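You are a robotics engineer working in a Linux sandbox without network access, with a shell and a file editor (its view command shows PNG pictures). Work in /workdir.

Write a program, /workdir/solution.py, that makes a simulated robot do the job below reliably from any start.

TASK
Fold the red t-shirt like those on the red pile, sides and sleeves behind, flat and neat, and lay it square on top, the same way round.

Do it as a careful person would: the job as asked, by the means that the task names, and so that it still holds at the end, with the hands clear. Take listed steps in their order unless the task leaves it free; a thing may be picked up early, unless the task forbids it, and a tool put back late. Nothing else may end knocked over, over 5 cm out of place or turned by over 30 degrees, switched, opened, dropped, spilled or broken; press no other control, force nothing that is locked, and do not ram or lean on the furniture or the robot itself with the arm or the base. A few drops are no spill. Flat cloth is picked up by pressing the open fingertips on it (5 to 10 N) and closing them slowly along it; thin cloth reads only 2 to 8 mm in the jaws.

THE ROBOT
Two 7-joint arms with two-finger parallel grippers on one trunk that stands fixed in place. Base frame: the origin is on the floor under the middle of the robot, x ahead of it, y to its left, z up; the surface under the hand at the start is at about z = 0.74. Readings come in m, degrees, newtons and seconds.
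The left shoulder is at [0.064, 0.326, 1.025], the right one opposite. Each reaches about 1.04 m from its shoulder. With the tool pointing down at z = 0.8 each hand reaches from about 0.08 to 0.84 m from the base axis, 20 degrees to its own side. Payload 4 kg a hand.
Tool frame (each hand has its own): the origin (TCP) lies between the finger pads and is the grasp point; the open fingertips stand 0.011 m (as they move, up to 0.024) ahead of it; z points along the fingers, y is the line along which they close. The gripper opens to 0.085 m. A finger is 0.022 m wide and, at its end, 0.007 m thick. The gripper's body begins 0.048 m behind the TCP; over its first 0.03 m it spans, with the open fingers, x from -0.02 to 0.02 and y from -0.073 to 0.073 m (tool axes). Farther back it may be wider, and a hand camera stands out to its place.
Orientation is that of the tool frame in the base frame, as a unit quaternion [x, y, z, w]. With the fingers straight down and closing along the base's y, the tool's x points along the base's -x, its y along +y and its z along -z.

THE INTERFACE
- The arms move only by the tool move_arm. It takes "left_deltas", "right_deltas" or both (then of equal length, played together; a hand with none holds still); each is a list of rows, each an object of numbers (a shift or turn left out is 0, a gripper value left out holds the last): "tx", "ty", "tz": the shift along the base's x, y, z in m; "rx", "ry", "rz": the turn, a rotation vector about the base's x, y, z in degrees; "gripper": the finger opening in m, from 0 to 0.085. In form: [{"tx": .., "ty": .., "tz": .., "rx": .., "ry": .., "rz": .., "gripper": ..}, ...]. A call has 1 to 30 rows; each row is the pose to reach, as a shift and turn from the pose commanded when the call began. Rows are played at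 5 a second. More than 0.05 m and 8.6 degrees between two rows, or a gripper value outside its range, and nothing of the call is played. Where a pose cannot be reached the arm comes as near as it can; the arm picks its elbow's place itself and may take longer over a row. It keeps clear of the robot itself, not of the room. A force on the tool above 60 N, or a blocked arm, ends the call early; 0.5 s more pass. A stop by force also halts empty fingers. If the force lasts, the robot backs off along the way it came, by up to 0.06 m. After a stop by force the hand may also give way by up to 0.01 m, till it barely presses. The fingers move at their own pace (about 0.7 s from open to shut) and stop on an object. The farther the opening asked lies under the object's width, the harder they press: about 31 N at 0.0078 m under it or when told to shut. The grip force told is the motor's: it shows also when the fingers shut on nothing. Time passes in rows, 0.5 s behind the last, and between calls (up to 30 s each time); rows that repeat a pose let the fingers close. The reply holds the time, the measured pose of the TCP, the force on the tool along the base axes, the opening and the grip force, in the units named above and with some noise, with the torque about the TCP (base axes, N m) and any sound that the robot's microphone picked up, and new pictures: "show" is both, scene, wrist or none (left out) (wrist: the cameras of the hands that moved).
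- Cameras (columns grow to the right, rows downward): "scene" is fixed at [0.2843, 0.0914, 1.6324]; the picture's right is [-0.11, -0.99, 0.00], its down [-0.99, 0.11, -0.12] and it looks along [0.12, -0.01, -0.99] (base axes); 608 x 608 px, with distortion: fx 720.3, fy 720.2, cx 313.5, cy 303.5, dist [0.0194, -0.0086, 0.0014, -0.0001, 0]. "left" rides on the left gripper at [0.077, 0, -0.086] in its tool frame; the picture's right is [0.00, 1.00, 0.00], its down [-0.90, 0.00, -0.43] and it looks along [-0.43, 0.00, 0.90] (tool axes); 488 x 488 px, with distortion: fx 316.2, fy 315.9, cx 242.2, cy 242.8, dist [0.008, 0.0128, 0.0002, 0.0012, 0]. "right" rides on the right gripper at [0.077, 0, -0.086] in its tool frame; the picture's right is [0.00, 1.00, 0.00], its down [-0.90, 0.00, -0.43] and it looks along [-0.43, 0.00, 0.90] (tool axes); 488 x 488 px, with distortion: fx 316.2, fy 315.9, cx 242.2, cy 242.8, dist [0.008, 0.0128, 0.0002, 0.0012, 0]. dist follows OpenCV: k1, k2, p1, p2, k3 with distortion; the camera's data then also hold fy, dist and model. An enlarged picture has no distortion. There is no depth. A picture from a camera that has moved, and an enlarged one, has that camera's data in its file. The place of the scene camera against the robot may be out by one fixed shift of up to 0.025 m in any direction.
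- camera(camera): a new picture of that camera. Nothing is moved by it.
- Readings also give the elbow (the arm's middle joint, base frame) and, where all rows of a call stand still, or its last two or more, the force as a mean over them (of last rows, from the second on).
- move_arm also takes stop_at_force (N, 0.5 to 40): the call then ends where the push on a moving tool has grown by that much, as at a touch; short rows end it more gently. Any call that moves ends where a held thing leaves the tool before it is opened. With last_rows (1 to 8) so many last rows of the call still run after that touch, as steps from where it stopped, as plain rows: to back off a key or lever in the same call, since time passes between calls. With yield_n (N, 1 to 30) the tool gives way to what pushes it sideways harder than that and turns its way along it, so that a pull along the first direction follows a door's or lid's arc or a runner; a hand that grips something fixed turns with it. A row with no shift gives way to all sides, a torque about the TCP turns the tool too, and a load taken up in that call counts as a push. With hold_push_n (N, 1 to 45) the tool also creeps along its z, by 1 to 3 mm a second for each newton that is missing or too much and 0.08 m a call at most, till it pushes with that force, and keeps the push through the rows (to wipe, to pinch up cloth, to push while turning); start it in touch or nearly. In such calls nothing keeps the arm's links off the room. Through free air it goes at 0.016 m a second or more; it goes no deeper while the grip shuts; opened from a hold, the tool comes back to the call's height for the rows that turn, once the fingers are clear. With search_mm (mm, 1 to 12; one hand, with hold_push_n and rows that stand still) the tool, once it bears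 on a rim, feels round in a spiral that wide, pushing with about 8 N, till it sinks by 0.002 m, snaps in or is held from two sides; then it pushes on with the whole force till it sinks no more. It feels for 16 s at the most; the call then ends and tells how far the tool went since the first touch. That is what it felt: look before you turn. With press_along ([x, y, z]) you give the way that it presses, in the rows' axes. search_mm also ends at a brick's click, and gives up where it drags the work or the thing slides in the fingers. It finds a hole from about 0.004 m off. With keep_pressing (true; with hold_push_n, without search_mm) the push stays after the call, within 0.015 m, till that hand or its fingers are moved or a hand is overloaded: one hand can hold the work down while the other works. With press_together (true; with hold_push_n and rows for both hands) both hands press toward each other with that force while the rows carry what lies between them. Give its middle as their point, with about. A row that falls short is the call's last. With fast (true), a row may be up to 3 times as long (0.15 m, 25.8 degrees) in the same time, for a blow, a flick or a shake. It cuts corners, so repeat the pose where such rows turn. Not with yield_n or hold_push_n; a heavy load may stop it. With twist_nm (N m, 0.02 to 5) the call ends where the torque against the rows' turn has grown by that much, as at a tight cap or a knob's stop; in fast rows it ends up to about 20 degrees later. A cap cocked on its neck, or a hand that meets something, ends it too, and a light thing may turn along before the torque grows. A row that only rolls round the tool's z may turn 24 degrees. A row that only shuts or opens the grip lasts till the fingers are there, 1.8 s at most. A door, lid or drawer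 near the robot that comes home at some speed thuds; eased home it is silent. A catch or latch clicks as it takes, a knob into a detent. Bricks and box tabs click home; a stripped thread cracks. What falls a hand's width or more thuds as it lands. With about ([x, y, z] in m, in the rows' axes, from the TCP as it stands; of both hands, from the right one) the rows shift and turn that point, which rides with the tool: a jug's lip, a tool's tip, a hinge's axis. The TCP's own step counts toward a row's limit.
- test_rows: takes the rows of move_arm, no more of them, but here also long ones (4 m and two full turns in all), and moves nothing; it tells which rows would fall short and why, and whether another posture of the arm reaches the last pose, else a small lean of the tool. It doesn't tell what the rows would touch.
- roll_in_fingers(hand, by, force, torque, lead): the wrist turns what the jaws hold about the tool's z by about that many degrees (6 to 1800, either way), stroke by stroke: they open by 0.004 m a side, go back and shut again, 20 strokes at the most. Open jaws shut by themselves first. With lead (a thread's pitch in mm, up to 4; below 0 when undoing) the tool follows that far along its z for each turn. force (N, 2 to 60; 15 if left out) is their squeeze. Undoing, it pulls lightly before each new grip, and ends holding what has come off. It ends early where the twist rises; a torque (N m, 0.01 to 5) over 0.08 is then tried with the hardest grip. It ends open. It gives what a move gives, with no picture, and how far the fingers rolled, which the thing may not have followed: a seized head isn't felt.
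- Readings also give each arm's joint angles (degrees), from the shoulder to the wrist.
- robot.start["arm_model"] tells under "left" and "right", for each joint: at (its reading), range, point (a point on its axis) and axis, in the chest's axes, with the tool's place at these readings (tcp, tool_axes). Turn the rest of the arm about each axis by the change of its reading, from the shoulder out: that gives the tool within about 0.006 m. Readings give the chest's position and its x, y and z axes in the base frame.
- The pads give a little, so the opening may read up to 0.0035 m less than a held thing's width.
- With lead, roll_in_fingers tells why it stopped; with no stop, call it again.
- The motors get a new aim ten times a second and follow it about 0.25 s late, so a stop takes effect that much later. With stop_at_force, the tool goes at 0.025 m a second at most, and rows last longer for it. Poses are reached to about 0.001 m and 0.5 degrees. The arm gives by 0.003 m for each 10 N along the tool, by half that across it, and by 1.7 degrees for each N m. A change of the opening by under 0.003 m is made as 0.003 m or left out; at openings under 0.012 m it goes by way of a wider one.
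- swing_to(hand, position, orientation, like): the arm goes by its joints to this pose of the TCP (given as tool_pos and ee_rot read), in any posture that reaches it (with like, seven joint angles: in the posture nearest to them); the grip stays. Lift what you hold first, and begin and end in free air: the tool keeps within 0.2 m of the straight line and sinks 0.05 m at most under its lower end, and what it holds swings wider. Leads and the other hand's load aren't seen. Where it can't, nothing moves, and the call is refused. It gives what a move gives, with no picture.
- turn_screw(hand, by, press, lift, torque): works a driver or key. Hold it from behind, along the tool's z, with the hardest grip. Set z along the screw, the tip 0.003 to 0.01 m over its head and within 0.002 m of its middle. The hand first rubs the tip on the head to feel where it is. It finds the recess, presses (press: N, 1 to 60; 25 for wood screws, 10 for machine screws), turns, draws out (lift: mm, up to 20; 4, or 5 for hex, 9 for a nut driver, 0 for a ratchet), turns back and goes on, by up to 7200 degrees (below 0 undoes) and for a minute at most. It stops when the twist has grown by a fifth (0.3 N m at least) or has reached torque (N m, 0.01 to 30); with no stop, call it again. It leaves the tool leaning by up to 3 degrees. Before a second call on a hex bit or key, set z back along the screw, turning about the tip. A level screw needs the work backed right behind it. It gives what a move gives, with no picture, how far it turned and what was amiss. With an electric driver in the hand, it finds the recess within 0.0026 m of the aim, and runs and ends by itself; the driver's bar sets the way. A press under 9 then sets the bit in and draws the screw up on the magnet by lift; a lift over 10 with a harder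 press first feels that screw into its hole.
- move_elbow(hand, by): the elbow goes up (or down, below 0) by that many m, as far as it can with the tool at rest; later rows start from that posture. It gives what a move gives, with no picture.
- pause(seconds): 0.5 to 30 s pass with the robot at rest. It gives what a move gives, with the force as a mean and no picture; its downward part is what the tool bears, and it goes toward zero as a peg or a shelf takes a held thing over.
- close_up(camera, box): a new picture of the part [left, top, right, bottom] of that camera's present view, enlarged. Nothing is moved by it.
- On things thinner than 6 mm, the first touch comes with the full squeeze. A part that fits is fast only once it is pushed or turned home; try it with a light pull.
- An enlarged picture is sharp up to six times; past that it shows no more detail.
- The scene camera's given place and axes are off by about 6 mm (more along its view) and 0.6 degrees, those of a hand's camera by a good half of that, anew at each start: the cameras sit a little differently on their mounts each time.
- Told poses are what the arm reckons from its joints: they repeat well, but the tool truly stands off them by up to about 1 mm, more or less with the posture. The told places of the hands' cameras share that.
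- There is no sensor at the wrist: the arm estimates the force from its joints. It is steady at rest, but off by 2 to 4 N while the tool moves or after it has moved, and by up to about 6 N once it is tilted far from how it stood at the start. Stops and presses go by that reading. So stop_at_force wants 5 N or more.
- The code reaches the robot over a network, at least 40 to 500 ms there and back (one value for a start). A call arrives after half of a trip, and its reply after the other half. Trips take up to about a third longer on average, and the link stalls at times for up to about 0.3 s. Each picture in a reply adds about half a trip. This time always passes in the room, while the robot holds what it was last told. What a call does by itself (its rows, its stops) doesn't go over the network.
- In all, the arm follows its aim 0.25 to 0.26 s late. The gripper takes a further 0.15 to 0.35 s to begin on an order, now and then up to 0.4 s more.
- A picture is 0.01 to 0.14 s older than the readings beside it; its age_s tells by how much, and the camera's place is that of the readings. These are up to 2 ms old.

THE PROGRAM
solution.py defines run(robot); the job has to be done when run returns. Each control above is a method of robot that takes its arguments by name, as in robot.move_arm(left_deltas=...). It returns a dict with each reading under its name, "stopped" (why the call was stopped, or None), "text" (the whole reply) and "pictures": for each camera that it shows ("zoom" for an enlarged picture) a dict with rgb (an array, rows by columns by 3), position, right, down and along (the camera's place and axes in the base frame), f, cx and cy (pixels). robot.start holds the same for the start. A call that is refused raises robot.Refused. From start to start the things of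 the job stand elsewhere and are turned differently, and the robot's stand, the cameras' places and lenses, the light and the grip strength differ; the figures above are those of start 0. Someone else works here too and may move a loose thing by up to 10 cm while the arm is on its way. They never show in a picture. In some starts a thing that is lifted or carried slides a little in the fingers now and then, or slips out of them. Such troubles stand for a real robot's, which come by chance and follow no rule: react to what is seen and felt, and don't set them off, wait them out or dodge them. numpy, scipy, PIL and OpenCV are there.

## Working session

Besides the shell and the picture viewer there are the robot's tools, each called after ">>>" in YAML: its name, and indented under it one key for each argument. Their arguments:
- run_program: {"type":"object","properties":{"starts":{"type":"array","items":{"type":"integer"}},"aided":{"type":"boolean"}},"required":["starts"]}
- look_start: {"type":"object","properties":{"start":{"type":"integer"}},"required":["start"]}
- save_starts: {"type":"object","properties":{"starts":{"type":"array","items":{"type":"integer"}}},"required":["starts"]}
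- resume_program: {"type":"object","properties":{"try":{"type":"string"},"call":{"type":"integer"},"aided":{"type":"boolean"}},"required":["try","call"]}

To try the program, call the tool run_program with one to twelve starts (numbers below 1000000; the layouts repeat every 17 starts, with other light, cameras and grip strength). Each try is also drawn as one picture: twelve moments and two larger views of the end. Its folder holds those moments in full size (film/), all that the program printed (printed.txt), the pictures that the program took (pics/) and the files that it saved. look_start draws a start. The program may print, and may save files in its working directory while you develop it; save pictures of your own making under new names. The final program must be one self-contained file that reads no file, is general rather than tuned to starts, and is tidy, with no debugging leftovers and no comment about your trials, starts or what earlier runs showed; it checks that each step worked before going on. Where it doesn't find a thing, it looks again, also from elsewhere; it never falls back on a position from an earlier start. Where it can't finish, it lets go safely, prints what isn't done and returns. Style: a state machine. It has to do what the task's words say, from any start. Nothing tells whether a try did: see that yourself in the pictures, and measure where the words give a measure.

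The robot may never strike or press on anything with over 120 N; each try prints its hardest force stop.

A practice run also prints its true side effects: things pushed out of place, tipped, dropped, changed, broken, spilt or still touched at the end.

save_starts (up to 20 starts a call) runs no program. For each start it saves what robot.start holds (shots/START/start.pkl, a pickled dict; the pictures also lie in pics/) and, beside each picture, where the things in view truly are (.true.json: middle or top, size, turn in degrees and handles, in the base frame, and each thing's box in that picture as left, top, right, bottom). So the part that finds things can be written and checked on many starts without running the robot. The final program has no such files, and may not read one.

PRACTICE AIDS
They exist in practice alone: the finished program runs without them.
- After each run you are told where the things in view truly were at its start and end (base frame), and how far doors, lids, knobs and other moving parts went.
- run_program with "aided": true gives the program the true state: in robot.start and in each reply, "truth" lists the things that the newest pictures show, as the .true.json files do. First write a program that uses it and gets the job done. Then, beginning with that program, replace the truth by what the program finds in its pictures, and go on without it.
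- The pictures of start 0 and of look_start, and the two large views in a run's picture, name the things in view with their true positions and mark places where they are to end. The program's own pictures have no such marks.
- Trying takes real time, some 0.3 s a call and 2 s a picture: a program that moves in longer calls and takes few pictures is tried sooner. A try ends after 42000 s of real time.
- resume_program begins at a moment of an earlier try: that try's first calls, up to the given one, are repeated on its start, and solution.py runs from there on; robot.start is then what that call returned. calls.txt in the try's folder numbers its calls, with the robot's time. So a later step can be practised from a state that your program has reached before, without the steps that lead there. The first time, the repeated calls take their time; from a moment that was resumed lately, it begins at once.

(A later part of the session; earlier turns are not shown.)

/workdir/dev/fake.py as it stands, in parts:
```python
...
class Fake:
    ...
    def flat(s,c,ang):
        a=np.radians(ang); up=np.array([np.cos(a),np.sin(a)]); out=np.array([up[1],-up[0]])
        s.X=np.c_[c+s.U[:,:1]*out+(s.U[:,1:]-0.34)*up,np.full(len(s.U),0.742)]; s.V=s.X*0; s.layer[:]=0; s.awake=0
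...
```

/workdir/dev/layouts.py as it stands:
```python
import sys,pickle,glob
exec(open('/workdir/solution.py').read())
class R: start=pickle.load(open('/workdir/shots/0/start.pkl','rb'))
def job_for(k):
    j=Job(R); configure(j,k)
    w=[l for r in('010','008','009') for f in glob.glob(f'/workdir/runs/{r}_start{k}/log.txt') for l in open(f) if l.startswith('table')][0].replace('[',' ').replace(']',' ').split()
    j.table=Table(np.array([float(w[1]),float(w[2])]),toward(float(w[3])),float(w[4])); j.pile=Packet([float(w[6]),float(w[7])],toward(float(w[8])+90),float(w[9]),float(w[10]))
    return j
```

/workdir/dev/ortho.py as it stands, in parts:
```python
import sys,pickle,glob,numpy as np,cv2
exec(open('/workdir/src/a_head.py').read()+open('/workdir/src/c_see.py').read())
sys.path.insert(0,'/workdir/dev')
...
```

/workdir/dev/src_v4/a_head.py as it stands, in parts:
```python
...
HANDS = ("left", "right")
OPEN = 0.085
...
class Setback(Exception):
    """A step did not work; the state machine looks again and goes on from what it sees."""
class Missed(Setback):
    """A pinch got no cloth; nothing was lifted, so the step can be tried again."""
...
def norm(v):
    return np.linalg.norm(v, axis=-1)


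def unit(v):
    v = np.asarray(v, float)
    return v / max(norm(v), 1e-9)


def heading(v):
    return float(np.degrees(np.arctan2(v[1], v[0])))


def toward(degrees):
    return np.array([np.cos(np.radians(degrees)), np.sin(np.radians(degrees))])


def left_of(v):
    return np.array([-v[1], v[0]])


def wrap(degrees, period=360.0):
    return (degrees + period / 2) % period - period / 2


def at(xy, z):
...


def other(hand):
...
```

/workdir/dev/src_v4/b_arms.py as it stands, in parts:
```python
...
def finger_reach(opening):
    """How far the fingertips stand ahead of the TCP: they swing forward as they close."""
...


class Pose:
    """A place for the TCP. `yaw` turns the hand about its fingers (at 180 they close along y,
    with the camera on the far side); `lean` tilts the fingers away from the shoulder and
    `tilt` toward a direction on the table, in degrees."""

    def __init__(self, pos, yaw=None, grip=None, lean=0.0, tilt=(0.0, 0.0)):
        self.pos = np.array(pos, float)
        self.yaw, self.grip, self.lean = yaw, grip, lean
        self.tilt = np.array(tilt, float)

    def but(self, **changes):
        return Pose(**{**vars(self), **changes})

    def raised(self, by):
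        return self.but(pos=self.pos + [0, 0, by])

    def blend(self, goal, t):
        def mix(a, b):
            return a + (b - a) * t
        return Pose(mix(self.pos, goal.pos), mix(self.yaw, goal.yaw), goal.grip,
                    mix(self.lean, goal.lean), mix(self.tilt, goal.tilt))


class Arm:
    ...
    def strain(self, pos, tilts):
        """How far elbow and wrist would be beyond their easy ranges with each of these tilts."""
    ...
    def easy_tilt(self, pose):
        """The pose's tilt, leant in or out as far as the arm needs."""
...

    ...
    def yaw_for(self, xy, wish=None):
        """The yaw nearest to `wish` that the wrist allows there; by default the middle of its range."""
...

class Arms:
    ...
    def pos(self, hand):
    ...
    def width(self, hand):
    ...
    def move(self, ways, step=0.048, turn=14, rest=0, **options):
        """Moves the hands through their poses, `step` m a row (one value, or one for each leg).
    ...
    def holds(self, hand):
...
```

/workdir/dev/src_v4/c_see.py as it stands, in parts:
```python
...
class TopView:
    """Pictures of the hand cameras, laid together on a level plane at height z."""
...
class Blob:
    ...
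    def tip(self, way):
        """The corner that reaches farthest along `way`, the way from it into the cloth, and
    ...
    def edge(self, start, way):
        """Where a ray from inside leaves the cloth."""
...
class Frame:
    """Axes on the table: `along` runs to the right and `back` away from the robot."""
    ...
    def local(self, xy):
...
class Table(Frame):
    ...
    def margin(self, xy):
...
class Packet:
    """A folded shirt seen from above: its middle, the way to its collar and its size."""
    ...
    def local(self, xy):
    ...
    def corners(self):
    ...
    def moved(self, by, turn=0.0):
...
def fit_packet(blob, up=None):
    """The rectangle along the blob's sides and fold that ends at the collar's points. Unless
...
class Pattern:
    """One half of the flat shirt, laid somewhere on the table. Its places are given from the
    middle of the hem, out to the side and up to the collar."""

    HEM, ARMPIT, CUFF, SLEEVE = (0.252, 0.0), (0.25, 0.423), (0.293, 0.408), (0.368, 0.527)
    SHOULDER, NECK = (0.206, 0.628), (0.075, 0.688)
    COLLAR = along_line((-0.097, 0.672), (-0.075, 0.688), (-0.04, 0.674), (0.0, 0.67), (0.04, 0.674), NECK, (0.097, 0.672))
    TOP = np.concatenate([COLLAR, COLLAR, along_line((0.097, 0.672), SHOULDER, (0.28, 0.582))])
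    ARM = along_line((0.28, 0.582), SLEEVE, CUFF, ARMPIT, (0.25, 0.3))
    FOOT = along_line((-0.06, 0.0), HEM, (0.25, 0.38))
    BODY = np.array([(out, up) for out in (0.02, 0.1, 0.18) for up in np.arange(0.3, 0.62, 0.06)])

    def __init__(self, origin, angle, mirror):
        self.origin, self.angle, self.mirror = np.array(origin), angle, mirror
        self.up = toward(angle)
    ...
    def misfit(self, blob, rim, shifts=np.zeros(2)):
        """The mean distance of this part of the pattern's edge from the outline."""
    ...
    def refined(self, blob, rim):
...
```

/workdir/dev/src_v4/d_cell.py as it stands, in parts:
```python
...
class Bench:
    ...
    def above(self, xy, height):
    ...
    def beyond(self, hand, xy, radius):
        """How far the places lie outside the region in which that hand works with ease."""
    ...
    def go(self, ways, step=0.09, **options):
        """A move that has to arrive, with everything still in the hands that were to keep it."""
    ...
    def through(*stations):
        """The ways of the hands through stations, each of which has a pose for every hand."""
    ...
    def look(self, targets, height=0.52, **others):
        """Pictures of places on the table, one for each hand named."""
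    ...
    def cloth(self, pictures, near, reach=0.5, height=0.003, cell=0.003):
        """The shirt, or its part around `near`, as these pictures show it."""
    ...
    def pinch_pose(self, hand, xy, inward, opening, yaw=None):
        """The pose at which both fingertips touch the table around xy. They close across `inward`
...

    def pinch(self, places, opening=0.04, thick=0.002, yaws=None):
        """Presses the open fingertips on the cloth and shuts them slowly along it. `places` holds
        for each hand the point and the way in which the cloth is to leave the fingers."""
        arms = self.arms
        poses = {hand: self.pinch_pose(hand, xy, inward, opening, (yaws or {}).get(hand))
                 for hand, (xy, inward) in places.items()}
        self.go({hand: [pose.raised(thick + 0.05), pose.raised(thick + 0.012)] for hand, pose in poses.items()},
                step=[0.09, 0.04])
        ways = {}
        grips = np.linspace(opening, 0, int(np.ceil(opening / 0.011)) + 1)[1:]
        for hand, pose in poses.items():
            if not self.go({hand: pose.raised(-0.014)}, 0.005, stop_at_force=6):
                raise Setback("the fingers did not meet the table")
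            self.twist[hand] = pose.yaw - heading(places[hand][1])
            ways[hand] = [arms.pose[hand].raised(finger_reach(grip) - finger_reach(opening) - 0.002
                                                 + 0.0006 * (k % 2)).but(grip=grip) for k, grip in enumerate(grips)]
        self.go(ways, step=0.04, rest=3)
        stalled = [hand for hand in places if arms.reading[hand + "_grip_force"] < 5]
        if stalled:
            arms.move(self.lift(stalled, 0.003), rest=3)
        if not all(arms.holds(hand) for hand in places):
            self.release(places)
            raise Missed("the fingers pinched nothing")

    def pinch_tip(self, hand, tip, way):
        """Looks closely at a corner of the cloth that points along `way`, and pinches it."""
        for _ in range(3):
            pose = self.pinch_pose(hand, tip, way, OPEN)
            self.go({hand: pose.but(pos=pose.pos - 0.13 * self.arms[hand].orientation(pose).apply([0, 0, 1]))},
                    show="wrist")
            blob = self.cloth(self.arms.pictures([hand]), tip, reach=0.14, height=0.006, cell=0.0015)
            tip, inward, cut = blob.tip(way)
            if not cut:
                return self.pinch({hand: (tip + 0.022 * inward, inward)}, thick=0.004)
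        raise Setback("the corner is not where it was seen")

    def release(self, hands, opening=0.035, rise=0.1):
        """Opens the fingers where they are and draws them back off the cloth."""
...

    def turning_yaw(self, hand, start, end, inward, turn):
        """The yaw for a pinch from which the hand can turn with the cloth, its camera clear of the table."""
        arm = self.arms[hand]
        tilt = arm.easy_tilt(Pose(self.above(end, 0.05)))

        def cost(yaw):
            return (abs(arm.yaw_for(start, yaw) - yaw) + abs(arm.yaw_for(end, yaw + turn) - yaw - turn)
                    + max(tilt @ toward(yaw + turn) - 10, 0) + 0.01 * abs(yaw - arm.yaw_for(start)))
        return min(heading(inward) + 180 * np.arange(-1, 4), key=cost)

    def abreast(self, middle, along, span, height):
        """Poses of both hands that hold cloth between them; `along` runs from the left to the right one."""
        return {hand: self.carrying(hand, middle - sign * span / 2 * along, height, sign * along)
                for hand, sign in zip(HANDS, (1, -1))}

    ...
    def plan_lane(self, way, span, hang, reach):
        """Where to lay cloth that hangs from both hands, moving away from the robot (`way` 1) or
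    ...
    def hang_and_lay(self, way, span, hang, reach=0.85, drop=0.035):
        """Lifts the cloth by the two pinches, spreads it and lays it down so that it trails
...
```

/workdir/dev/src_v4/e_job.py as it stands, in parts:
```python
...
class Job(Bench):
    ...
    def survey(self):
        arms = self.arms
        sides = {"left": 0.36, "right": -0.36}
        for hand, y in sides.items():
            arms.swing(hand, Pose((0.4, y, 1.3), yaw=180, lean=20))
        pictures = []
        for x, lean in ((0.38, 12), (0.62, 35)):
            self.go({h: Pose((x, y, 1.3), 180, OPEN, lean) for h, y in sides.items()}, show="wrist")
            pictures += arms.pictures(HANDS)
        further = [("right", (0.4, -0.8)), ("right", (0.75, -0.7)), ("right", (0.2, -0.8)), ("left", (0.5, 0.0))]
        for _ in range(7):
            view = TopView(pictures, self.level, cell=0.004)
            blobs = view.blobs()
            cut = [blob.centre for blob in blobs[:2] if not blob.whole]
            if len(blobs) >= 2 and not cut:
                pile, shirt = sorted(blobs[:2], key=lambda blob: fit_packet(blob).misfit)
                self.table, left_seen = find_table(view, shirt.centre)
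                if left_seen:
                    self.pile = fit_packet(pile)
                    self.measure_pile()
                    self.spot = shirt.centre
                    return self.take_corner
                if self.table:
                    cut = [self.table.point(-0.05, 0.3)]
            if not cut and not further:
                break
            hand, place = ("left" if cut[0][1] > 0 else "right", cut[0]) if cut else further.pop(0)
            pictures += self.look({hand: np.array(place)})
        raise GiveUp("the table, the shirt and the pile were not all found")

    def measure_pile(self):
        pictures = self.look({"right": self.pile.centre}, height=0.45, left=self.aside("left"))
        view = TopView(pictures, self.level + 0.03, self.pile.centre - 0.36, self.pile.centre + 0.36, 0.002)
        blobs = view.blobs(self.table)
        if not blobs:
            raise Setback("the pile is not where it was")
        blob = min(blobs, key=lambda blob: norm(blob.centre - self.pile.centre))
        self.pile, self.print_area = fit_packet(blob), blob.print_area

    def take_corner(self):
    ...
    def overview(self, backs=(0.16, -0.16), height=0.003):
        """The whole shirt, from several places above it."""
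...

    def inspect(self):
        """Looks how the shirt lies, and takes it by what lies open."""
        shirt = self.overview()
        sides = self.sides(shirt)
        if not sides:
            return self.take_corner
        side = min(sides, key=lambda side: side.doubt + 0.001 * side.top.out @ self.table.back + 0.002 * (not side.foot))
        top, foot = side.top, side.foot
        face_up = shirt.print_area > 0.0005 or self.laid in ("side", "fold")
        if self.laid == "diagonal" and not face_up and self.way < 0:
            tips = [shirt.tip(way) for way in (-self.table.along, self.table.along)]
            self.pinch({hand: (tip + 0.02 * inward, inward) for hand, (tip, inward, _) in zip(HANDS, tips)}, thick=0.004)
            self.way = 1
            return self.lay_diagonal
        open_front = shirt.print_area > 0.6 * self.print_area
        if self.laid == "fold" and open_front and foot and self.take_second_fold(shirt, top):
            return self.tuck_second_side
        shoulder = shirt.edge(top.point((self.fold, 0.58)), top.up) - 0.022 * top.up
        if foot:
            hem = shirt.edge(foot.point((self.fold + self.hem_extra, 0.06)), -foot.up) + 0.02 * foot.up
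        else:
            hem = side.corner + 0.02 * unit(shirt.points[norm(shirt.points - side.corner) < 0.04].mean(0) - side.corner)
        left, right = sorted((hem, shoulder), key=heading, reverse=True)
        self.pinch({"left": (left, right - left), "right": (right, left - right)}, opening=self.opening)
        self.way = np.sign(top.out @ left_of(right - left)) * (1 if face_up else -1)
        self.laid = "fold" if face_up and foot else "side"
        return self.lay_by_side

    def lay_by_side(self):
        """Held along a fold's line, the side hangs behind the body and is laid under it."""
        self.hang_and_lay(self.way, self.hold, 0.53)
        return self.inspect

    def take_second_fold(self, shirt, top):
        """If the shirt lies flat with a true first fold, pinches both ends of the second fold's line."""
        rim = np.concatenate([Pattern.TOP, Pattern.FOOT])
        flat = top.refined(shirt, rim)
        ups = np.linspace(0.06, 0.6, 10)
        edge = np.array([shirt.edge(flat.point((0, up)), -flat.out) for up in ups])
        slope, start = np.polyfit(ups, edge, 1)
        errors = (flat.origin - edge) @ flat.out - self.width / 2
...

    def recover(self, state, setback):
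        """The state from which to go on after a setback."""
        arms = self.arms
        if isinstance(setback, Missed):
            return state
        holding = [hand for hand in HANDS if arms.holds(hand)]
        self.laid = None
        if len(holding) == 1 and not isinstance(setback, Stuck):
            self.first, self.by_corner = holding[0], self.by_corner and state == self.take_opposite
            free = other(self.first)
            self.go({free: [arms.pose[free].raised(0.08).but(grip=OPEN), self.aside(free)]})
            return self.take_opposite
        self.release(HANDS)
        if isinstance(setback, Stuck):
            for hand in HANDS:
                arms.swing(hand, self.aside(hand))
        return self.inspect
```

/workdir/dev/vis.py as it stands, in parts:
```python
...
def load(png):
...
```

```bash
cd /workdir; python3 - <<'E'
import re
p='src/d_cell.py'; s=open(p).read()
a=s.index('    def pinch(self, places'); b=s.index('    def pinch_tip(')
s=s[:a]+'''    def closing(self, hand, opening, sweep):
        """Poses that shut the fingers with their tips at one height. With a `sweep` direction the
        finger ahead stands still on the cloth, while the other follows it along the table."""
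        start = self.arms.pose[hand]
        poses = []
        for k, grip in enumerate(np.linspace(opening, 0, self.closing_rows + 1)[1:]):
            pose = start.raised(finger_reach(grip) - finger_reach(opening) - 0.002 + 0.0006 * (k % 2)).but(grip=grip)
            if sweep is not None:
                pose = pose.but(pos=pose.pos + at((opening - grip) / 2 * sweep, 0), tilt=start.tilt + (cant(grip) - cant(opening)) * sweep)
            poses.append(pose)
        return poses

    def pinch(self, places, opening=0.05, thick=0.002, yaws=None, sweeps=()):
        """Presses the open fingertips on the cloth and shuts them slowly along it. `places` holds
        for each hand the point and the way in which the cloth is to leave the fingers. The hands
        in `sweeps` close across the cloth's edge instead of along it, and so get all its layers."""
        arms = self.arms
        poses = {}
        openings = opening if isinstance(opening, dict) else dict.fromkeys(places, opening)
        self.closing_rows = int(np.ceil(max(openings.values()) / 0.01))
        for hand, (xy, inward) in places.items():
            pose = self.pinch_pose(hand, xy, left_of(inward) if hand in sweeps else inward, openings[hand], (yaws or {}).get(hand))
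            poses[hand] = pose.but(tilt=pose.tilt + cant(openings[hand]) * unit(inward)) if hand in sweeps else pose
        self.go({hand: [pose.raised(thick + 0.05), pose.raised(thick + 0.012)] for hand, pose in poses.items()},
                step=[0.09, 0.04])
        ways = {}
        for hand, pose in poses.items():
            if not self.go({hand: pose.raised(-0.014)}, 0.005, stop_at_force=6):
                raise Setback("the fingers did not meet the table")
            inward = unit(places[hand][1])
            self.twist[hand] = pose.yaw - heading(inward)
            ways[hand] = self.closing(hand, openings[hand], inward if hand in sweeps else None)
        self.go(ways, step=0.04, rest=3)
        stalled = [hand for hand in places if arms.reading[hand + "_grip_force"] < 5]
        if stalled:
            arms.move(self.lift(stalled, 0.003), rest=3)
        if not all(arms.holds(hand) and arms.width(hand) > 0.0014 for hand in places):
            self.release(places)
            raise Missed("the fingers pinched too little")

'''+s[b:]
s=s.replace("return self.pinch({hand: (tip + 0.022 * inward, inward)}, thick=0.004)","return self.pinch({hand: (tip + 0.022 * inward, inward)}, 0.04, thick=0.004)")
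a=s.index('    def turning_yaw('); b=s.index('    def abreast(')
s=s[:a]+'''    def turning_yaw(self, hand, start, stations, across, turn):
        """The yaw for a pinch that closes across `across`, from which the hand can turn with the cloth
        and go to the stations with its camera clear of what is below."""
        arm = self.arms[hand]
        tilt = arm.easy_tilt(Pose(self.above(stations[-1], 0.05)))

        def cost(yaw):
            return (abs(arm.yaw_for(start, yaw) - yaw) + max(tilt @ toward(yaw + turn) - 10, 0)
                    + sum(abs(arm.yaw_for(xy, yaw + turn) - yaw - turn) for xy in stations)
                    + 0.01 * abs(yaw + turn / 2 - arm.yaw_for(start)))
        return min(heading(across) + 180 * np.arange(-1, 4), key=cost)

    def crossing(self, left, right):
        """How far two hands at these places get under each other's arms."""
        depth = 0
        for hand, own, far, sign in (("right", right, left, 1), ("left", left, right, -1)):
            shoulder = self.arms[other(hand)].shoulder[:2]
            arm, offset = far - shoulder, own - shoulder
            aside = sign * (arm[..., 1] * offset[..., 0] - arm[..., 0] * offset[..., 1]) / norm(arm)
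            depth = depth + np.maximum(0.15 - aside, 0) * (norm(offset) < norm(arm) + 0.1)
        return depth

    def pushing(self, xy, pile, lean):
        """The pose that holds the right hand's open fingertips just over the table at xy, side by
        side along the pile; it leans to the right by `lean`, or by what its reach needs."""
        leans, cants = (grid.ravel() for grid in np.meshgrid(np.arange(-15, lean + 26.0), np.arange(-20, 21.0)))
        tilts = cants[:, None] * pile.up - leans[:, None] * pile.side
        reach = finger_reach(OPEN)
        best = np.argmin(np.abs(leans - lean) + 3 * np.abs(cants) + 1e5 * self.arms["right"].strain(self.above(xy, reach + 0.008), tilts))
        tilt = np.radians(tilts[best])
        height = 0.004 + reach * np.cos(norm(tilt)) + 0.011 * abs(tilt @ pile.side) + 0.05 * abs(tilt @ pile.up)
        return Pose(self.above(xy - reach * tilt, height), heading(pile.side), OPEN, tilt=tilts[best])

    def slide_pile(self, goal, lean):
        """Pushes the pile by its lowest edge until its middle is at this place."""
        pile = self.pile
        way, distance = unit(goal - pile.centre), norm(goal - pile.centre)
        touch = pile.centre - way * (pile.width / 2 + 0.016) / abs(way @ pile.side)
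        poses = [self.pushing(touch + run * way, pile, lean) for run in np.linspace(-0.04, distance, 6)]
        end = poses[-1].but(pos=poses[-1].pos - at(0.03 * way, 0))
        self.go({"right": [poses[0].raised(0.16), poses[0], *poses[1:], end, end.raised(0.14)], "left": self.aside("left")},
                step=[0.1, 0.045] + [0.025] * 6 + [0.07])
        self.pile = pile.moved(goal - pile.centre)

'''+s[b:]
open(p,'w').write(s)
p='src/b_arms.py'; s=open(p).read()
s=s.replace('''class Pose:''','''def cant(opening):
    """The tilt in degrees at which one fingertip stands on the table and the other on folded cloth."""
    return min(np.degrees(0.0045 / (opening + 0.007)), 10.0)


class Pose:''',1)
open(p,'w').write(s)

p='src/e_job.py'; s=open(p).read()
s=s.replace('''                    self.measure_pile()
                    self.spot''','''                    self.measure_pile()
                    self.spot''')
s=s.replace('''        self.pile, self.print_area = fit_packet(blob), blob.print_area
''','''        self.pile = self.home = fit_packet(blob)
        self.print_area = blob.print_area
        self.pile_mark = self.mark_of(self.pile, pictures, 0.039)

    def mark_of(self, packet, pictures, height, place=(-0.02, 0.0)):
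        """Where the print on top of this packet is, in the packet's axes, and how it is turned."""
        near = packet.point(*place)
        blobs = TopView(pictures, self.level + height, near - 0.3, near + 0.3, 0.002).blobs(self.table)
        mark = blobs[0].mark(near) if blobs else None
        if mark is None:
            raise Setback("the print is not in view")
        return np.array(packet.local(mark[0])), wrap(mark[1] - heading(packet.side), 180)

    def track_pile(self, height):
        """Finds the pile anew by the print on its top."""
        pictures = self.look({"right": self.pile.centre}, height=0.45, left=self.aside("left"))
        place, slant = self.pile_mark
        now, turn = self.mark_of(self.pile, pictures, height, place)
        turned = self.pile.moved(0, turn - slant)
        self.pile = turned.moved(self.pile.point(*now) - turned.point(*place))
        self.note("pile", self.pile.centre.round(3), round(heading(self.pile.up) - 90, 1))
''')
a=s.index('    def inspect(self):'); b=s.index('    def recover(')
s=s[:a]+'''    def inspect(self):
        """Looks how the shirt lies, and takes it by what lies open."""
        shirt = self.overview()
        sides = self.sides(shirt)
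        face_up = shirt.print_area > 0.0005 or self.laid == "side"
        if self.laid == "diagonal" and self.way < 0 and not (sides and face_up):
            tips = [shirt.tip(way) for way in (-self.table.along, self.table.along)]
            self.pinch({hand: (tip + 0.02 * inward, inward) for hand, (tip, inward, _) in zip(HANDS, tips)}, 0.04, thick=0.004)
            self.way = 1
            return self.lay_diagonal
        if not sides:
            return self.take_corner
        side = min(sides, key=lambda side: side.doubt + 0.001 * side.top.out @ self.table.back + 0.002 * (not side.foot))
        if side.foot and shirt.print_area > 0.6 * self.print_area:
            ends = self.half_line(shirt, side)
            if ends:
                self.take_half_line(ends, side.top.up)
                return self.fold_in_half
        top = side.top
        shoulder = shirt.edge(top.point((self.shoulder, 0.56)), top.up) - 0.024 * top.up
        hem = side.corner + 0.02 * unit(shirt.points[norm(shirt.points - side.corner) < 0.04].mean(0) - side.corner)
        left, right = sorted((hem, shoulder), key=heading, reverse=True)
        self.pinch({"left": (left, right - left), "right": (right, left - right)}, self.opening)
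        self.way = np.sign(top.out @ left_of(right - left)) * (1 if face_up else -1)
        self.laid = "side"
        return self.lay_by_side

    def lay_by_side(self):
        """Held by the shoulder and the hem's corner of one side, the shirt is laid flat, face up."""
        self.hang_and_lay(self.way, self.hold, 0.6)
        return self.inspect

    def half_line(self, shirt, side):
        """Where the line of the cross fold meets the shirt's two edges; None unless the shirt lies flat."""
        top, foot = side.top, side.foot
        near = shirt.outline[norm(shirt.outline - top.point((-Pattern.HEM[0], 0))) < 0.12]
        if not len(near):
            return None
        corner = near[np.argmax(near @ (-0.7 * top.out - top.up))]
        from_top = [top.point((sign * 0.25, self.half)) for sign in (1, -1)]
        from_hem = [foot.point((0.25, self.half)), corner + self.half * unit(from_top[1] - corner)]
        ends = [shirt.edge((a + b) / 2 - 0.08 * way, way) for a, b, way in zip(from_top, from_hem, (top.out, -top.out))]
        slack = [(b - a) @ top.up for a, b in zip(from_top, from_hem)]
        widths = norm(ends[0] - ends[1]), norm(corner - foot.point(Pattern.HEM))
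        self.note("half line", np.round(slack, 3), np.round(widths, 3))
        return ends if max(np.abs(slack)) < 0.045 and min(widths) > 0.45 else None

    def working_place(self):
        """The nearest place to which the pile can be slid so that both hands reach all over it."""
        places = [self.home.moved(shift * unit(-self.table.along - inward * self.table.back))
                  for shift in (0, *np.arange(0.05, 0.6, 0.01)) for inward in (0, 0.1, 0.2)]

        def cost(pile):
            spare = min(self.arms["left"].spare(self.above(pile.point(0.11, side), height))
                        for side, height in ((-0.03, 0.45), (-0.15, 0.34)))
            return (10 * max(0.015 - spare, 0) + norm(pile.centre - self.home.centre)
                    + 10 * max(0.04 - self.table.margin(pile.corners()).min(), 0) * (pile is not places[0])
                    + 10 * max(0.29 - self.arms["right"].radius(pile.point(-0.15, 0.14)), 0))
        return min(places, key=cost)

    def plan_half(self, side):
        """Where to lay the shirt folded in half: a frame at the middle of the fold that looks to the
        collar. The left hand holds the shirt's left edge if `side` is 1, its right edge if -1."""
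        pile = self.working_place()
        origins = self.places()
        plans = []
        for angle in range(-40, 131, 5):
            frames = Frame(origins, toward(heading(self.table.back) + angle))
            cost = 0.0
            for up, radius, weight in ((0, 0.85, 1), (0.33, 0.88, 2)):
                left, right = frames.point(-0.23 * side, up), frames.point(0.23 * side, up)
                cost += weight * (self.beyond("left", left, radius) + self.beyond("right", right, radius) + self.crossing(left, right))
            left, right = frames.point(-0.14, 0.3), frames.point(-0.14, 0.02)
            cost += 2 * (self.beyond("left", left, 0.7) + self.beyond("right", right, 0.7)) + self.crossing(left, right)
            for along, up, clear, weight in ((0.25, 0, 0.03, 3), (0.25, 0.33, 0.03, 3), (-0.25, 0, 0.03, 3), (-0.25, 0.33, 0.03, 3),
                                             (-0.14, 0.36, 0.04, 3), (0, 0, 0.04, 3), (0.36, 0.2, 0.02, 1), (0.25, 0.15, 0.03, 3)):
                xy = frames.point(along, up)
                cost += weight * np.maximum(clear - np.minimum(self.table.margin(xy), pile.distance(xy)), 0)
            cost += 3 * np.maximum(0.25 - (pile.centre - frames.point(0, 0.18)) @ self.table.along, 0)
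            cost += 0.02 * norm(frames.point(0, 0.18) - self.spot) + 0.0001 * abs(angle - 45 * (1 - side))
            plans.append((cost.min(), Frame(origins[cost.argmin()], frames.back)))
        self.note("half plan", round(min(plan[0] for plan in plans), 3))
        return min(plans, key=lambda plan: plan[0])[1]

    def take_half_line(self, ends, up):
        right, left = sorted(ends, key=lambda xy: xy @ self.table.back + 0.5 * heading(xy) / 180)
        along = unit(right - left)
        side = np.sign(left_of(along) @ up)
        self.piece = self.plan_half(side)
        self.turn = wrap(heading(side * self.piece.along) + 90) - wrap(heading(along) + 90)
        places = {"left": (left + 0.02 * along, along), "right": (right - 0.02 * along, -along)}
        self.pinch(places, self.opening, yaws={
            hand: self.turning_yaw(hand, xy, [self.piece.point(sign * side * 0.23, up) for up in (0.33, 0)], inward, self.turn)
            for (hand, (xy, inward)), sign in zip(places.items(), (-1, 1))})

    def climb(self, goal, height, stretch):
        """Stations that lift what both hands hold off the table, turn it and take it to this place."""
        left, right = (self.arms.pose[hand].pos[:2] for hand in HANDS)
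        middle, span = (left + right) / 2, self.span() + stretch
        steps = ((0, 0, 0.2), (0.12, 0.06, 0.55), (0.35, 0.3, 0.9), (0.6, 0.55, 1), (0.8, 0.8, 1), (1, 1, 1))
        return [self.abreast(middle + way * (goal - middle), toward(heading(right - left) + share * self.turn), span, lift * height)
                for way, share, lift in steps]

    def fold_in_half(self):
        """Lifts the shirt by the line of its cross fold and lays it down with the collar's half on top."""
        piece = self.piece
        self.laid = None
        self.spot = piece.point(0, 0.18)
        self.go(self.through(*self.climb(piece.point(0, 0.34), 0.43, self.stretch)), step=0.06, rest=2)
        along, span = unit(self.arms.pose["right"].pos - self.arms.pose["left"].pos)[:2], self.span()
        self.go(self.through(*(self.abreast(piece.point(0, up), along, span - slack, height) for up, height, slack in
                               ((0.31, 0.35, 0), (0.04, 0.06, 0), (0, 0.035, self.stretch)))), step=0.05)
        self.release(HANDS)
        return self.fetch_pile

    def measure_half(self):
        """The shirt folded in half: its outline, and the packet that its side folds will make."""
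        shirt = self.overview(backs=(0.06, -0.1), height=0.006)
        mark = shirt.mark(self.piece.point(0, 0.16))
        if mark is None:
            raise Setback("the shirt folded in half does not show its print")
        up = self.piece.back
        across = np.linspace(-0.17, 0.17, 9)
        for _ in range(2):
            fold = np.array([shirt.edge(mark[0] + side * left_of(up) - 0.08 * up, -up) for side in across])
            slope, foot = np.polyfit(across, fold, 1)
            up = -left_of(unit(slope))
        bow = norm(fold - foot - across[:, None] * slope).max()
        top = Pattern(mark[0] - Pattern.PRINT * up, heading(up), 1).refined(shirt, Pattern.COLLAR)
        neck = top.point((0, Pattern.NECK[1]))
        self.note("half", round(heading(up)), bow.round(3), top.misfit(shirt, Pattern.COLLAR).round(4), np.round([(neck - foot) @ up, (neck - foot) @ left_of(up)], 3),
                  np.round([(shirt.edge(top.point((side, 0.55)), up) - foot) @ up for side in (0.2, 0.14, 0.07, -0.07, -0.14, -0.2)], 3),
                  np.round([norm(shirt.edge(foot + 0.04 * up, way) - foot - 0.04 * up) for way in (left_of(up), -left_of(up))], 3))
        if top.misfit(shirt, Pattern.COLLAR) > 0.006:
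            neck = foot + 0.36 * up
        return shirt, Packet((neck + foot) / 2, unit(neck - foot), self.width, norm(neck - foot))

    def fetch_pile(self):
        """Slides the pile to where both hands reach over it, if they do not where it stands."""
        self.measure_half()
        goal = self.working_place().centre
        self.track_pile(0.039)
        if norm(goal - self.pile.centre) > 0.04:
            self.slide_pile(goal, 0)
            self.track_pile(0.039)
        return self.take_side_line

    def take_side_line(self):
        """Takes both ends of the line of the left side's fold, with all the layers at the collar's end."""
        shirt, packet = self.measure_half()
        up, line = packet.up, packet.point(0, self.fold)
        top, bottom = shirt.edge(line, up), shirt.edge(line, -up)
        self.turn = wrap(heading(self.pile.up) - heading(up))
        sweeps, openings, insets = self.variant
        places = {"left": (top - insets[0] * up, -up), "right": (bottom + insets[1] * up, up)}
        self.pinch(places, dict(zip(HANDS, openings)), thick=0.006, sweeps=sweeps, yaws={
            hand: self.turning_yaw(hand, xy, [self.pile.point(sign * 0.14, side) for side in (-0.14, 0.14)],
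                                   left_of(way) if hand in sweeps else way, self.turn)
            for (hand, (xy, way)), sign in zip(places.items(), (1, -1))})
        self.offset = packet.local((self.arms.pos("left") + self.arms.pos("right")) / 2)[0]
        self.sweeps = sweeps
        return self.lay_on_pile

    def lay_on_pile(self):
        """The shirt hangs from its left fold. Its lower end is laid on the pile to the right and the
        rest back over it to the left, so that both sides end up behind."""
        pile = self.pile
        self.go(self.through(*self.climb(pile.point(self.offset, 0.2), 0.55, 0.008)), step=0.06, rest=2)
        span = self.span()

        def poses(side, height, slack=0):
            both = self.abreast(pile.point(self.offset, side), -pile.up, span - slack, 0.04 + height)
            return {hand: pose.raised(0.012 * (hand in self.sweeps) * min(height / 0.1, 1)) for hand, pose in both.items()}
        self.go(self.through(poses(0.08, 0.49), poses(-0.03, 0.405), poses(-0.145, 0.295)), step=0.04)
        self.go(self.through(poses(0.01, 0.135), poses(0.1, 0.065), poses(0.135, 0.042, 0.008)), step=0.035)
        self.release(HANDS, 0.045)
        return self.check_packet

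    def check_packet(self):
        pile = self.pile
        pictures = self.look({"right": pile.centre}, height=0.45, left=self.aside("left"))
        self.keep(pictures, pile.centre)
        self.pile_mark = self.mark_of(pile, pictures, 0.06)
        self.note("packet", self.pile_mark[0].round(3), round(self.pile_mark[1], 1))
        return self.return_pile

    def return_pile(self):
        """Slides the pile back to where it stood."""
        if norm(self.home.centre - self.pile.centre) > 0.025:
            self.slide_pile(self.home.centre, 25)
            self.track_pile(0.06)
        return None

'''+s[b:]
open(p,'w').write(s)
p='src/c_see.py'; s=open(p).read()
s=s.replace('''    SHOULDER, NECK = (0.206, 0.628), (0.075, 0.688)
''','''    SHOULDER, NECK, PRINT = (0.206, 0.628), (0.075, 0.688), 0.49
''')
open(p,'w').write(s)
E
cat > dev/cfg_main.py <<'E'
RESUME=None; RESUME_STATE=None; STOP_AT=None; RECOVER=True; TMAX=150; FILM=True; SPECIAL={}
LIMIT={'take_corner':2,'lay_by_side':3,'inspect':6,'take_opposite':4,'lay_on_pile':1}
def configure(job,k):
    job.fold=0.139; job.width=0.278; job.stretch=0.015; job.hold=0.62; job.half=0.334; job.shoulder=0.2
    job.pace=0.055; job.opening=0.05
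    job.variant=((('left',),(0.055,0.05),(0.016,0.022)) if k not in(5,3,9,11,8,6) else
                 (('left','right'),(0.055,0.05),(0.016,0.013)) if k in(5,3,9) else ((),(0.075,0.05),(0.026,0.022)))
E
cp dev/cfg_main.py dev/cfg.py; sh dev/build.sh
cat > /tmp/z.py <<'E'
exec(open('/workdir/dev/layouts.py').read())
for k in range(17):
    j=job_for(k); j.home=j.pile; notes=[]; j.note=lambda *a: notes.append(a)
    l,t=j.plan_lane(1,0.62,0.6,0.85); j.spot=l.point(0,-0.25)
    w=j.working_place(); out=[]
    for side in(1,-1):
        f=j.plan_half(side); out.append((f.corner.round(2).tolist(),round(heading(f.back)),float(notes[-1][1])))
    print(k,'lane',l.corner.round(2),round(heading(l.back)),round(t,2),'shift',(w.centre-j.pile.centre).round(2),out)
E
python3 /tmp/z.py
cat > /tmp/pr.py <<'E'
exec(open('/workdir/dev/layouts.py').read())
for k,n in((0,32),(1,32),(2,33),(4,33),(5,32),(10,31),(11,31),(12,31),(13,31)):
    j=job_for(k); pics,near,a,kw=pickle.load(open(f'/workdir/runs/010_start{k}/look_{n:03d}.pkl','rb'))
    sh=j.cloth(pics,near,*a,**kw); s=j.sides(sh)[0]; j.note=print
    m=sh.mark(s.top.point((0,0.49))); o=m[0]-s.top.origin
    print(k,np.round([o@s.top.out,o@s.top.up],3),round(wrap(m[1]-heading(s.top.out),180),1),end=' '); j.half_line(sh,s)
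E
python3 /tmp/pr.py
```

```text
0 lane [0.87 0.21] 0 0.59 shift [-0.01  0.06] [([0.51, -0.13], 80, 0.012), ([0.67, 0.05], 120, 0.004)]
1 lane [0.82 0.38] 0 0.55 shift [0. 0.] [([0.45, 0.17], 20, 0.263), ([0.75, 0.0], 115, 0.102)]
2 lane [ 0.89 -0.17] 0 0.59 shift [-0.04  0.44] [([0.54, -0.16], 85, 0.069), ([0.59, -0.14], 100, 0.077)]
3 lane [0.87 0.2 ] 0 0.59 shift [-0.01  0.05] [([0.46, 0.03], 34, 0.005), ([0.66, -0.0], 114, 0.004)]
4 lane [ 0.88 -0.19] 0 0.6 shift [-0.    0.37] [([0.5, -0.18], 60, 0.009), ([0.53, -0.18], 96, 0.016)]
5 lane [0.84 0.29] 0 0.57 shift [0. 0.] [([0.48, -0.1], 65, 0.016), ([0.71, 0.16], 130, 0.004)]
6 lane [0.88 0.23] 0 0.6 shift [-0.01  0.07] [([0.41, 0.14], 15, 0.13), ([0.74, 0.15], 130, 0.013)]
7 lane [0.78 0.51] -10 0.45 shift [0. 0.] [([0.52, 0.18], 55, 0.384), ([0.66, 0.24], 115, 0.298)]
8 lane [0.88 0.18] 0 0.59 shift [-0.02  0.08] [([0.45, 0.07], 30, 0.022), ([0.66, -0.0], 115, 0.004)]
9 lane [0.88 0.18] 0 0.59 shift [-0.02  0.19] [([0.46, 0.03], 30, 0.004), ([0.66, 0.0], 115, 0.004)]
10 lane [ 0.91 -0.  ] 0 0.57 shift [-0.04  0.41] [([0.61, -0.06], 65, 0.285), ([0.76, 0.01], 115, 0.093)]
11 lane [0.84 0.29] 0 0.57 shift [0. 0.] [([0.48, -0.07], 70, 0.051), ([0.7, 0.16], 130, 0.004)]
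12 lane [0.88 0.12] 0 0.56 shift [-0.    0.14] [([0.48, -0.11], 60, 0.008), ([0.63, -0.05], 110, 0.003)]
13 lane [0.88 0.02] 0 0.54 shift [-0.04  0.19] [([0.47, -0.03], 40, 0.005), ([0.59, -0.11], 104, 0.003)]
14 lane [0.9  0.12] 0 0.57 shift [0.   0.18] [([0.44, 0.09], 25, 0.042), ([0.74, 0.04], 130, 0.02)]
15 lane [ 0.88 -0.34] 0 0.6 shift [0.35 0.43] [([0.54, -0.48], 45, 0.937), ([0.75, -0.46], 85, 1.349)]
16 lane [0.9  0.14] 0 0.58 shift [-0.03  0.18] [([0.48, 0.15], 20, 0.194), ([0.79, 0.09], 130, 0.071)]
0 [-0.006  0.475] -7.7 half line [-0.006  0.005] [0.414 0.45 ]
1 [-0.011  0.485] -8.8 half line [-0.005  0.011] [0.425 0.445]
2 [-0.007  0.474] -7.6 half line [0.003 0.008] [0.415 0.456]
4 [-0.005  0.473] -9.8 half line [-0.001  0.011] [0.42  0.449]
5 [-0.001  0.494] -11.0 half line [-0.005  0.034] [0.422 0.457]
10 [-0.003  0.47 ] -8.6 half line [-0.004  0.01 ] [0.424 0.479]
11 [-0.011  0.486] -10.9 half line [-0.014  0.031] [0.434 0.469]
12 [-0.002  0.474] -8.8 half line [0.007 0.013] [0.425 0.471]
13 [-0.002  0.475] -11.6 half line [-0.008  0.02 ] [0.424 0.471]
```

```bash
cd /workdir; ls; wc -l src/*.py dev/*.py; cat dev/cfg_main.py; cat dev/wrap.py
```

```text
dev
pics
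runs
shots
solution.py
src
start0
    59 src/a_head.py
   215 src/b_arms.py
   396 src/c_see.py
   260 src/d_cell.py
   347 src/e_job.py
     7 dev/cfg.py
     7 dev/cfg_main.py
    16 dev/col.py
    11 dev/e1.py
    26 dev/e2.py
    16 dev/e3.py
   119 dev/fake.py
    29 dev/fit.py
    11 dev/grid.py
     8 dev/layouts.py
    67 dev/lib.py
     3 dev/matplotlib_free.py
    12 dev/mont.py
    22 dev/ortho.py
    19 dev/ov.py
  1290 dev/solution_010.py
    17 dev/sv.py
    17 dev/t2.py
    11 dev/t_h2.py
    12 dev/t_heap.py
    13 dev/t_pile.py
    17 dev/t_table.py
    20 dev/vis.py
   104 dev/wrap.py
  3151 total
RESUME=None; RESUME_STATE=None; STOP_AT=None; RECOVER=True; TMAX=150; FILM=True; SPECIAL={}
LIMIT={'take_corner':2,'lay_by_side':3,'inspect':6,'take_opposite':4,'lay_on_pile':1}
def configure(job,k):
    job.fold=0.139; job.width=0.278; job.stretch=0.015; job.hold=0.62; job.half=0.334; job.shoulder=0.2
    job.pace=0.055; job.opening=0.05
    job.variant=((('left',),(0.055,0.05),(0.016,0.022)) if k not in(5,3,9,11,8,6) else
                 (('left','right'),(0.055,0.05),(0.016,0.013)) if k in(5,3,9) else ((),(0.075,0.05),(0.026,0.022)))


# ================= development wrapper
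import pickle, time, traceback, os
class Tap:
    def __init__(s,robot,n=0):
        s.r=robot; s.start=robot.start; s.Refused=robot.Refused; s.n=n; s.t0=time.time(); s.f=open('log.txt','a'); s.truth=[]; s.last=robot.start; s.job=None
    def log(s,*a): print(*a,file=s.f,flush=True)
    def __getattr__(s,name):
        f=getattr(s.r,name)
        def call(**kw):
            extra=False
            if name=='move_arm' and kw.get('show','none')=='none' and min(s.last['left_width'],s.last['right_width'])<0.02 and FILM: kw['show']='scene'
            try: rep=f(**kw)
            except s.Refused as e: s.log('REFUSED',name,e); raise
            s.n+=1
            if 'left_width' in rep: s.last=rep
            r=s.last; rows=len(kw.get('left_deltas') or kw.get('right_deltas') or [])
            hs=[h for h in HANDS if h+'_deltas' in kw or kw.get('hand')==h]
            s.log(f"{s.n} {rep.get('time_s',0):.1f}s/{time.time()-s.t0:.0f} {name[:4]}{rows}{'F' if 'stop_at_force' in kw else ''}",*[f"{h[0]}{np.round(r[h+'_tool_pos'],4).tolist()} w{r[h+'_width']*1000:.1f} F{r[h+'_contact_force']} g{r[h+'_grip_force']:.0f} J{np.round(r[h+'_joint angles']).astype(int).tolist()}".replace(', ',',') for h in hs],(rep.get('stopped') or '')[:70],*[l[:150] for l in rep.get('text','').split('\n') if 'reach' in l or 'short' in l or 'sound' in l])
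            if 'truth' in rep and rep.get('pictures'):
                t=rep['truth']; t=t['things'] if isinstance(t,dict) else t
                s.truth.append((s.n,t))
                for x in t:
                    if x['name']=='red t-shirt': s.log('      T',f"neck{x['neck']} own{x['own_corners']} top{x['top_z']} open{x['lies_open']}".replace(', ',','))
            return rep
        return call
def snapshot(job,state,n):
    d={k:v for k,v in vars(job).items() if k!='arms'}
    a={k:v for k,v in vars(job.arms).items() if k!='robot'}
    def enc(v):
        if isinstance(v,(Pose,Arm,Frame,Packet,Pattern)): return ('@',type(v).__name__,{k:enc(x) for k,x in vars(v).items()})
        if isinstance(v,dict): return {k:enc(x) for k,x in v.items() if k not in('pictures','truth')}
        if isinstance(v,(Blob,TopView)) or callable(v): return None
        return v
    pickle.dump((enc(d),enc(a),state,n),open(f'state_{n:03d}_{state}.pkl','wb'))
def restore(job,path,tap):
    def dec(v):
        if isinstance(v,tuple) and len(v)==3 and isinstance(v[0],str) and v[0]=='@':
            o=object.__new__(globals()[v[1]]); vars(o).update({k:dec(x) for k,x in v[2].items()}); return o
        if isinstance(v,dict): return {k:dec(x) for k,x in v.items()}
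        return v
    d,a,state,n=pickle.load(open(path,'rb'))
    vars(job).update(dec(d)); vars(job.arms).update(dec(a)); tap.n=n
    return state
def dump_view(view,name,marks=(),blob=None):
    im=np.clip(np.dstack([view.grey*(1-view.red*.9),view.grey*(1-view.red*.9),view.grey*(1+2.2*view.red)])*1.15,0,255).astype(np.uint8)
    if blob is not None:
        ij=np.round((blob.outline-view.low)/view.cell).astype(int); im[ij[::3,0],ij[::3,1]]=(255,255,0)
    for m in marks:
        i,j=np.round((np.asarray(m)-view.low)/view.cell).astype(int); cv2.circle(im,(int(j),int(i)),2,(0,255,0),-1)
    cv2.imwrite(name,im[::-1,::-1])
def run(robot):
    tap=Tap(robot)
    if RESUME:
        tap.start=pickle.load(open('/workdir/shots/0/start.pkl','rb'))
    job=Job(tap); state='survey'
    if RESUME: state=restore(job,RESUME,tap); state=RESUME_STATE or state
    k=int(os.getcwd().split('start')[-1].split('_')[0]) if 'start' in os.getcwd() else 0
    configure(job,k)
    cloth=job.cloth
    def cloth2(pictures,near,*a,**kw):
        pickle.dump((pictures,near,a,kw),open(f'look_{tap.n:03d}.pkl','wb'))
        b=cloth(pictures,near,*a,**kw); return b
    job.cloth=cloth2
    pinch=job.pinch
    def pinch2(places,*a,**kw):
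        tap.log('   pinch',{h:(np.round(p[0],3).tolist(),round(heading(p[1]))) for h,p in places.items()},kw); return pinch(places,*a,**kw)
    tension=job.tension
    def tension2():
        t=tension(); tap.log('   tension',round(t,1),'span',round(norm(job.arms.pos('left')-job.arms.pos('right')),3)); return t
    job.tension=tension2
    sides=job.sides
    def sides2(shirt):
        out=sides(shirt); al=find_sides(shirt)
        tap.log('   sides',[(round(1000*float(x.doubt),1),bool(x.foot),round(heading(x.top.up)),round(heading(x.top.out))) for x in al[:3]],'print',round(shirt.print_area,4),'area',round(shirt.area,3))
        return out
    job.sides=sides2
    job.note=lambda *a: tap.log('  ',*a)
    job.keep=lambda pics,c: pickle.dump((pics,c,(),{'height':0.05}),open(f'look_{tap.n:03d}.pkl','wb'))
    lane=job.plan_lane
    def lane2(*a):
        l,t=lane(*a); tap.log('   lane',a,l.corner.round(3),round(heading(l.back)),'travel',round(t,2)); return l,t
    job.plan_lane=lane2
    job.pinch=pinch2
    try:
        count={}
        while state and state!=STOP_AT:
            count[state]=count.get(state,0)+1
            if count[state]>LIMIT.get(state,3): print('too often',state); break
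            if tap.last.get('time_s',0)>TMAX and state in('take_corner','take_opposite','lay_diagonal','lay_by_side'): print('too late',state); break
            if state in SPECIAL: SPECIAL[state](job,tap); break
            tap.log('==',state); snapshot(job,state,tap.n)
            try: nxt=getattr(job,state)()
            except Setback as e:
                tap.log('SETBACK',e); print('setback in',state,e)
                if not RECOVER: break
                nxt=job.recover(getattr(job,state),e)
            if state=='survey': tap.log('table',job.table.corner.round(3),round(heading(job.table.back),1),round(job.table.depth,3),'pile',job.pile.centre.round(3),round(heading(job.pile.up)-90,1),round(job.pile.width,3),round(job.pile.length,3),'print',round(job.print_area,4))
            state=nxt and nxt.__name__
        if state: snapshot(job,state,tap.n)
    except Exception as e:
        tap.log(traceback.format_exc()); print('error in',state,repr(e)[:100])
    pickle.dump(tap.truth,open('truth.pkl','wb'))
```

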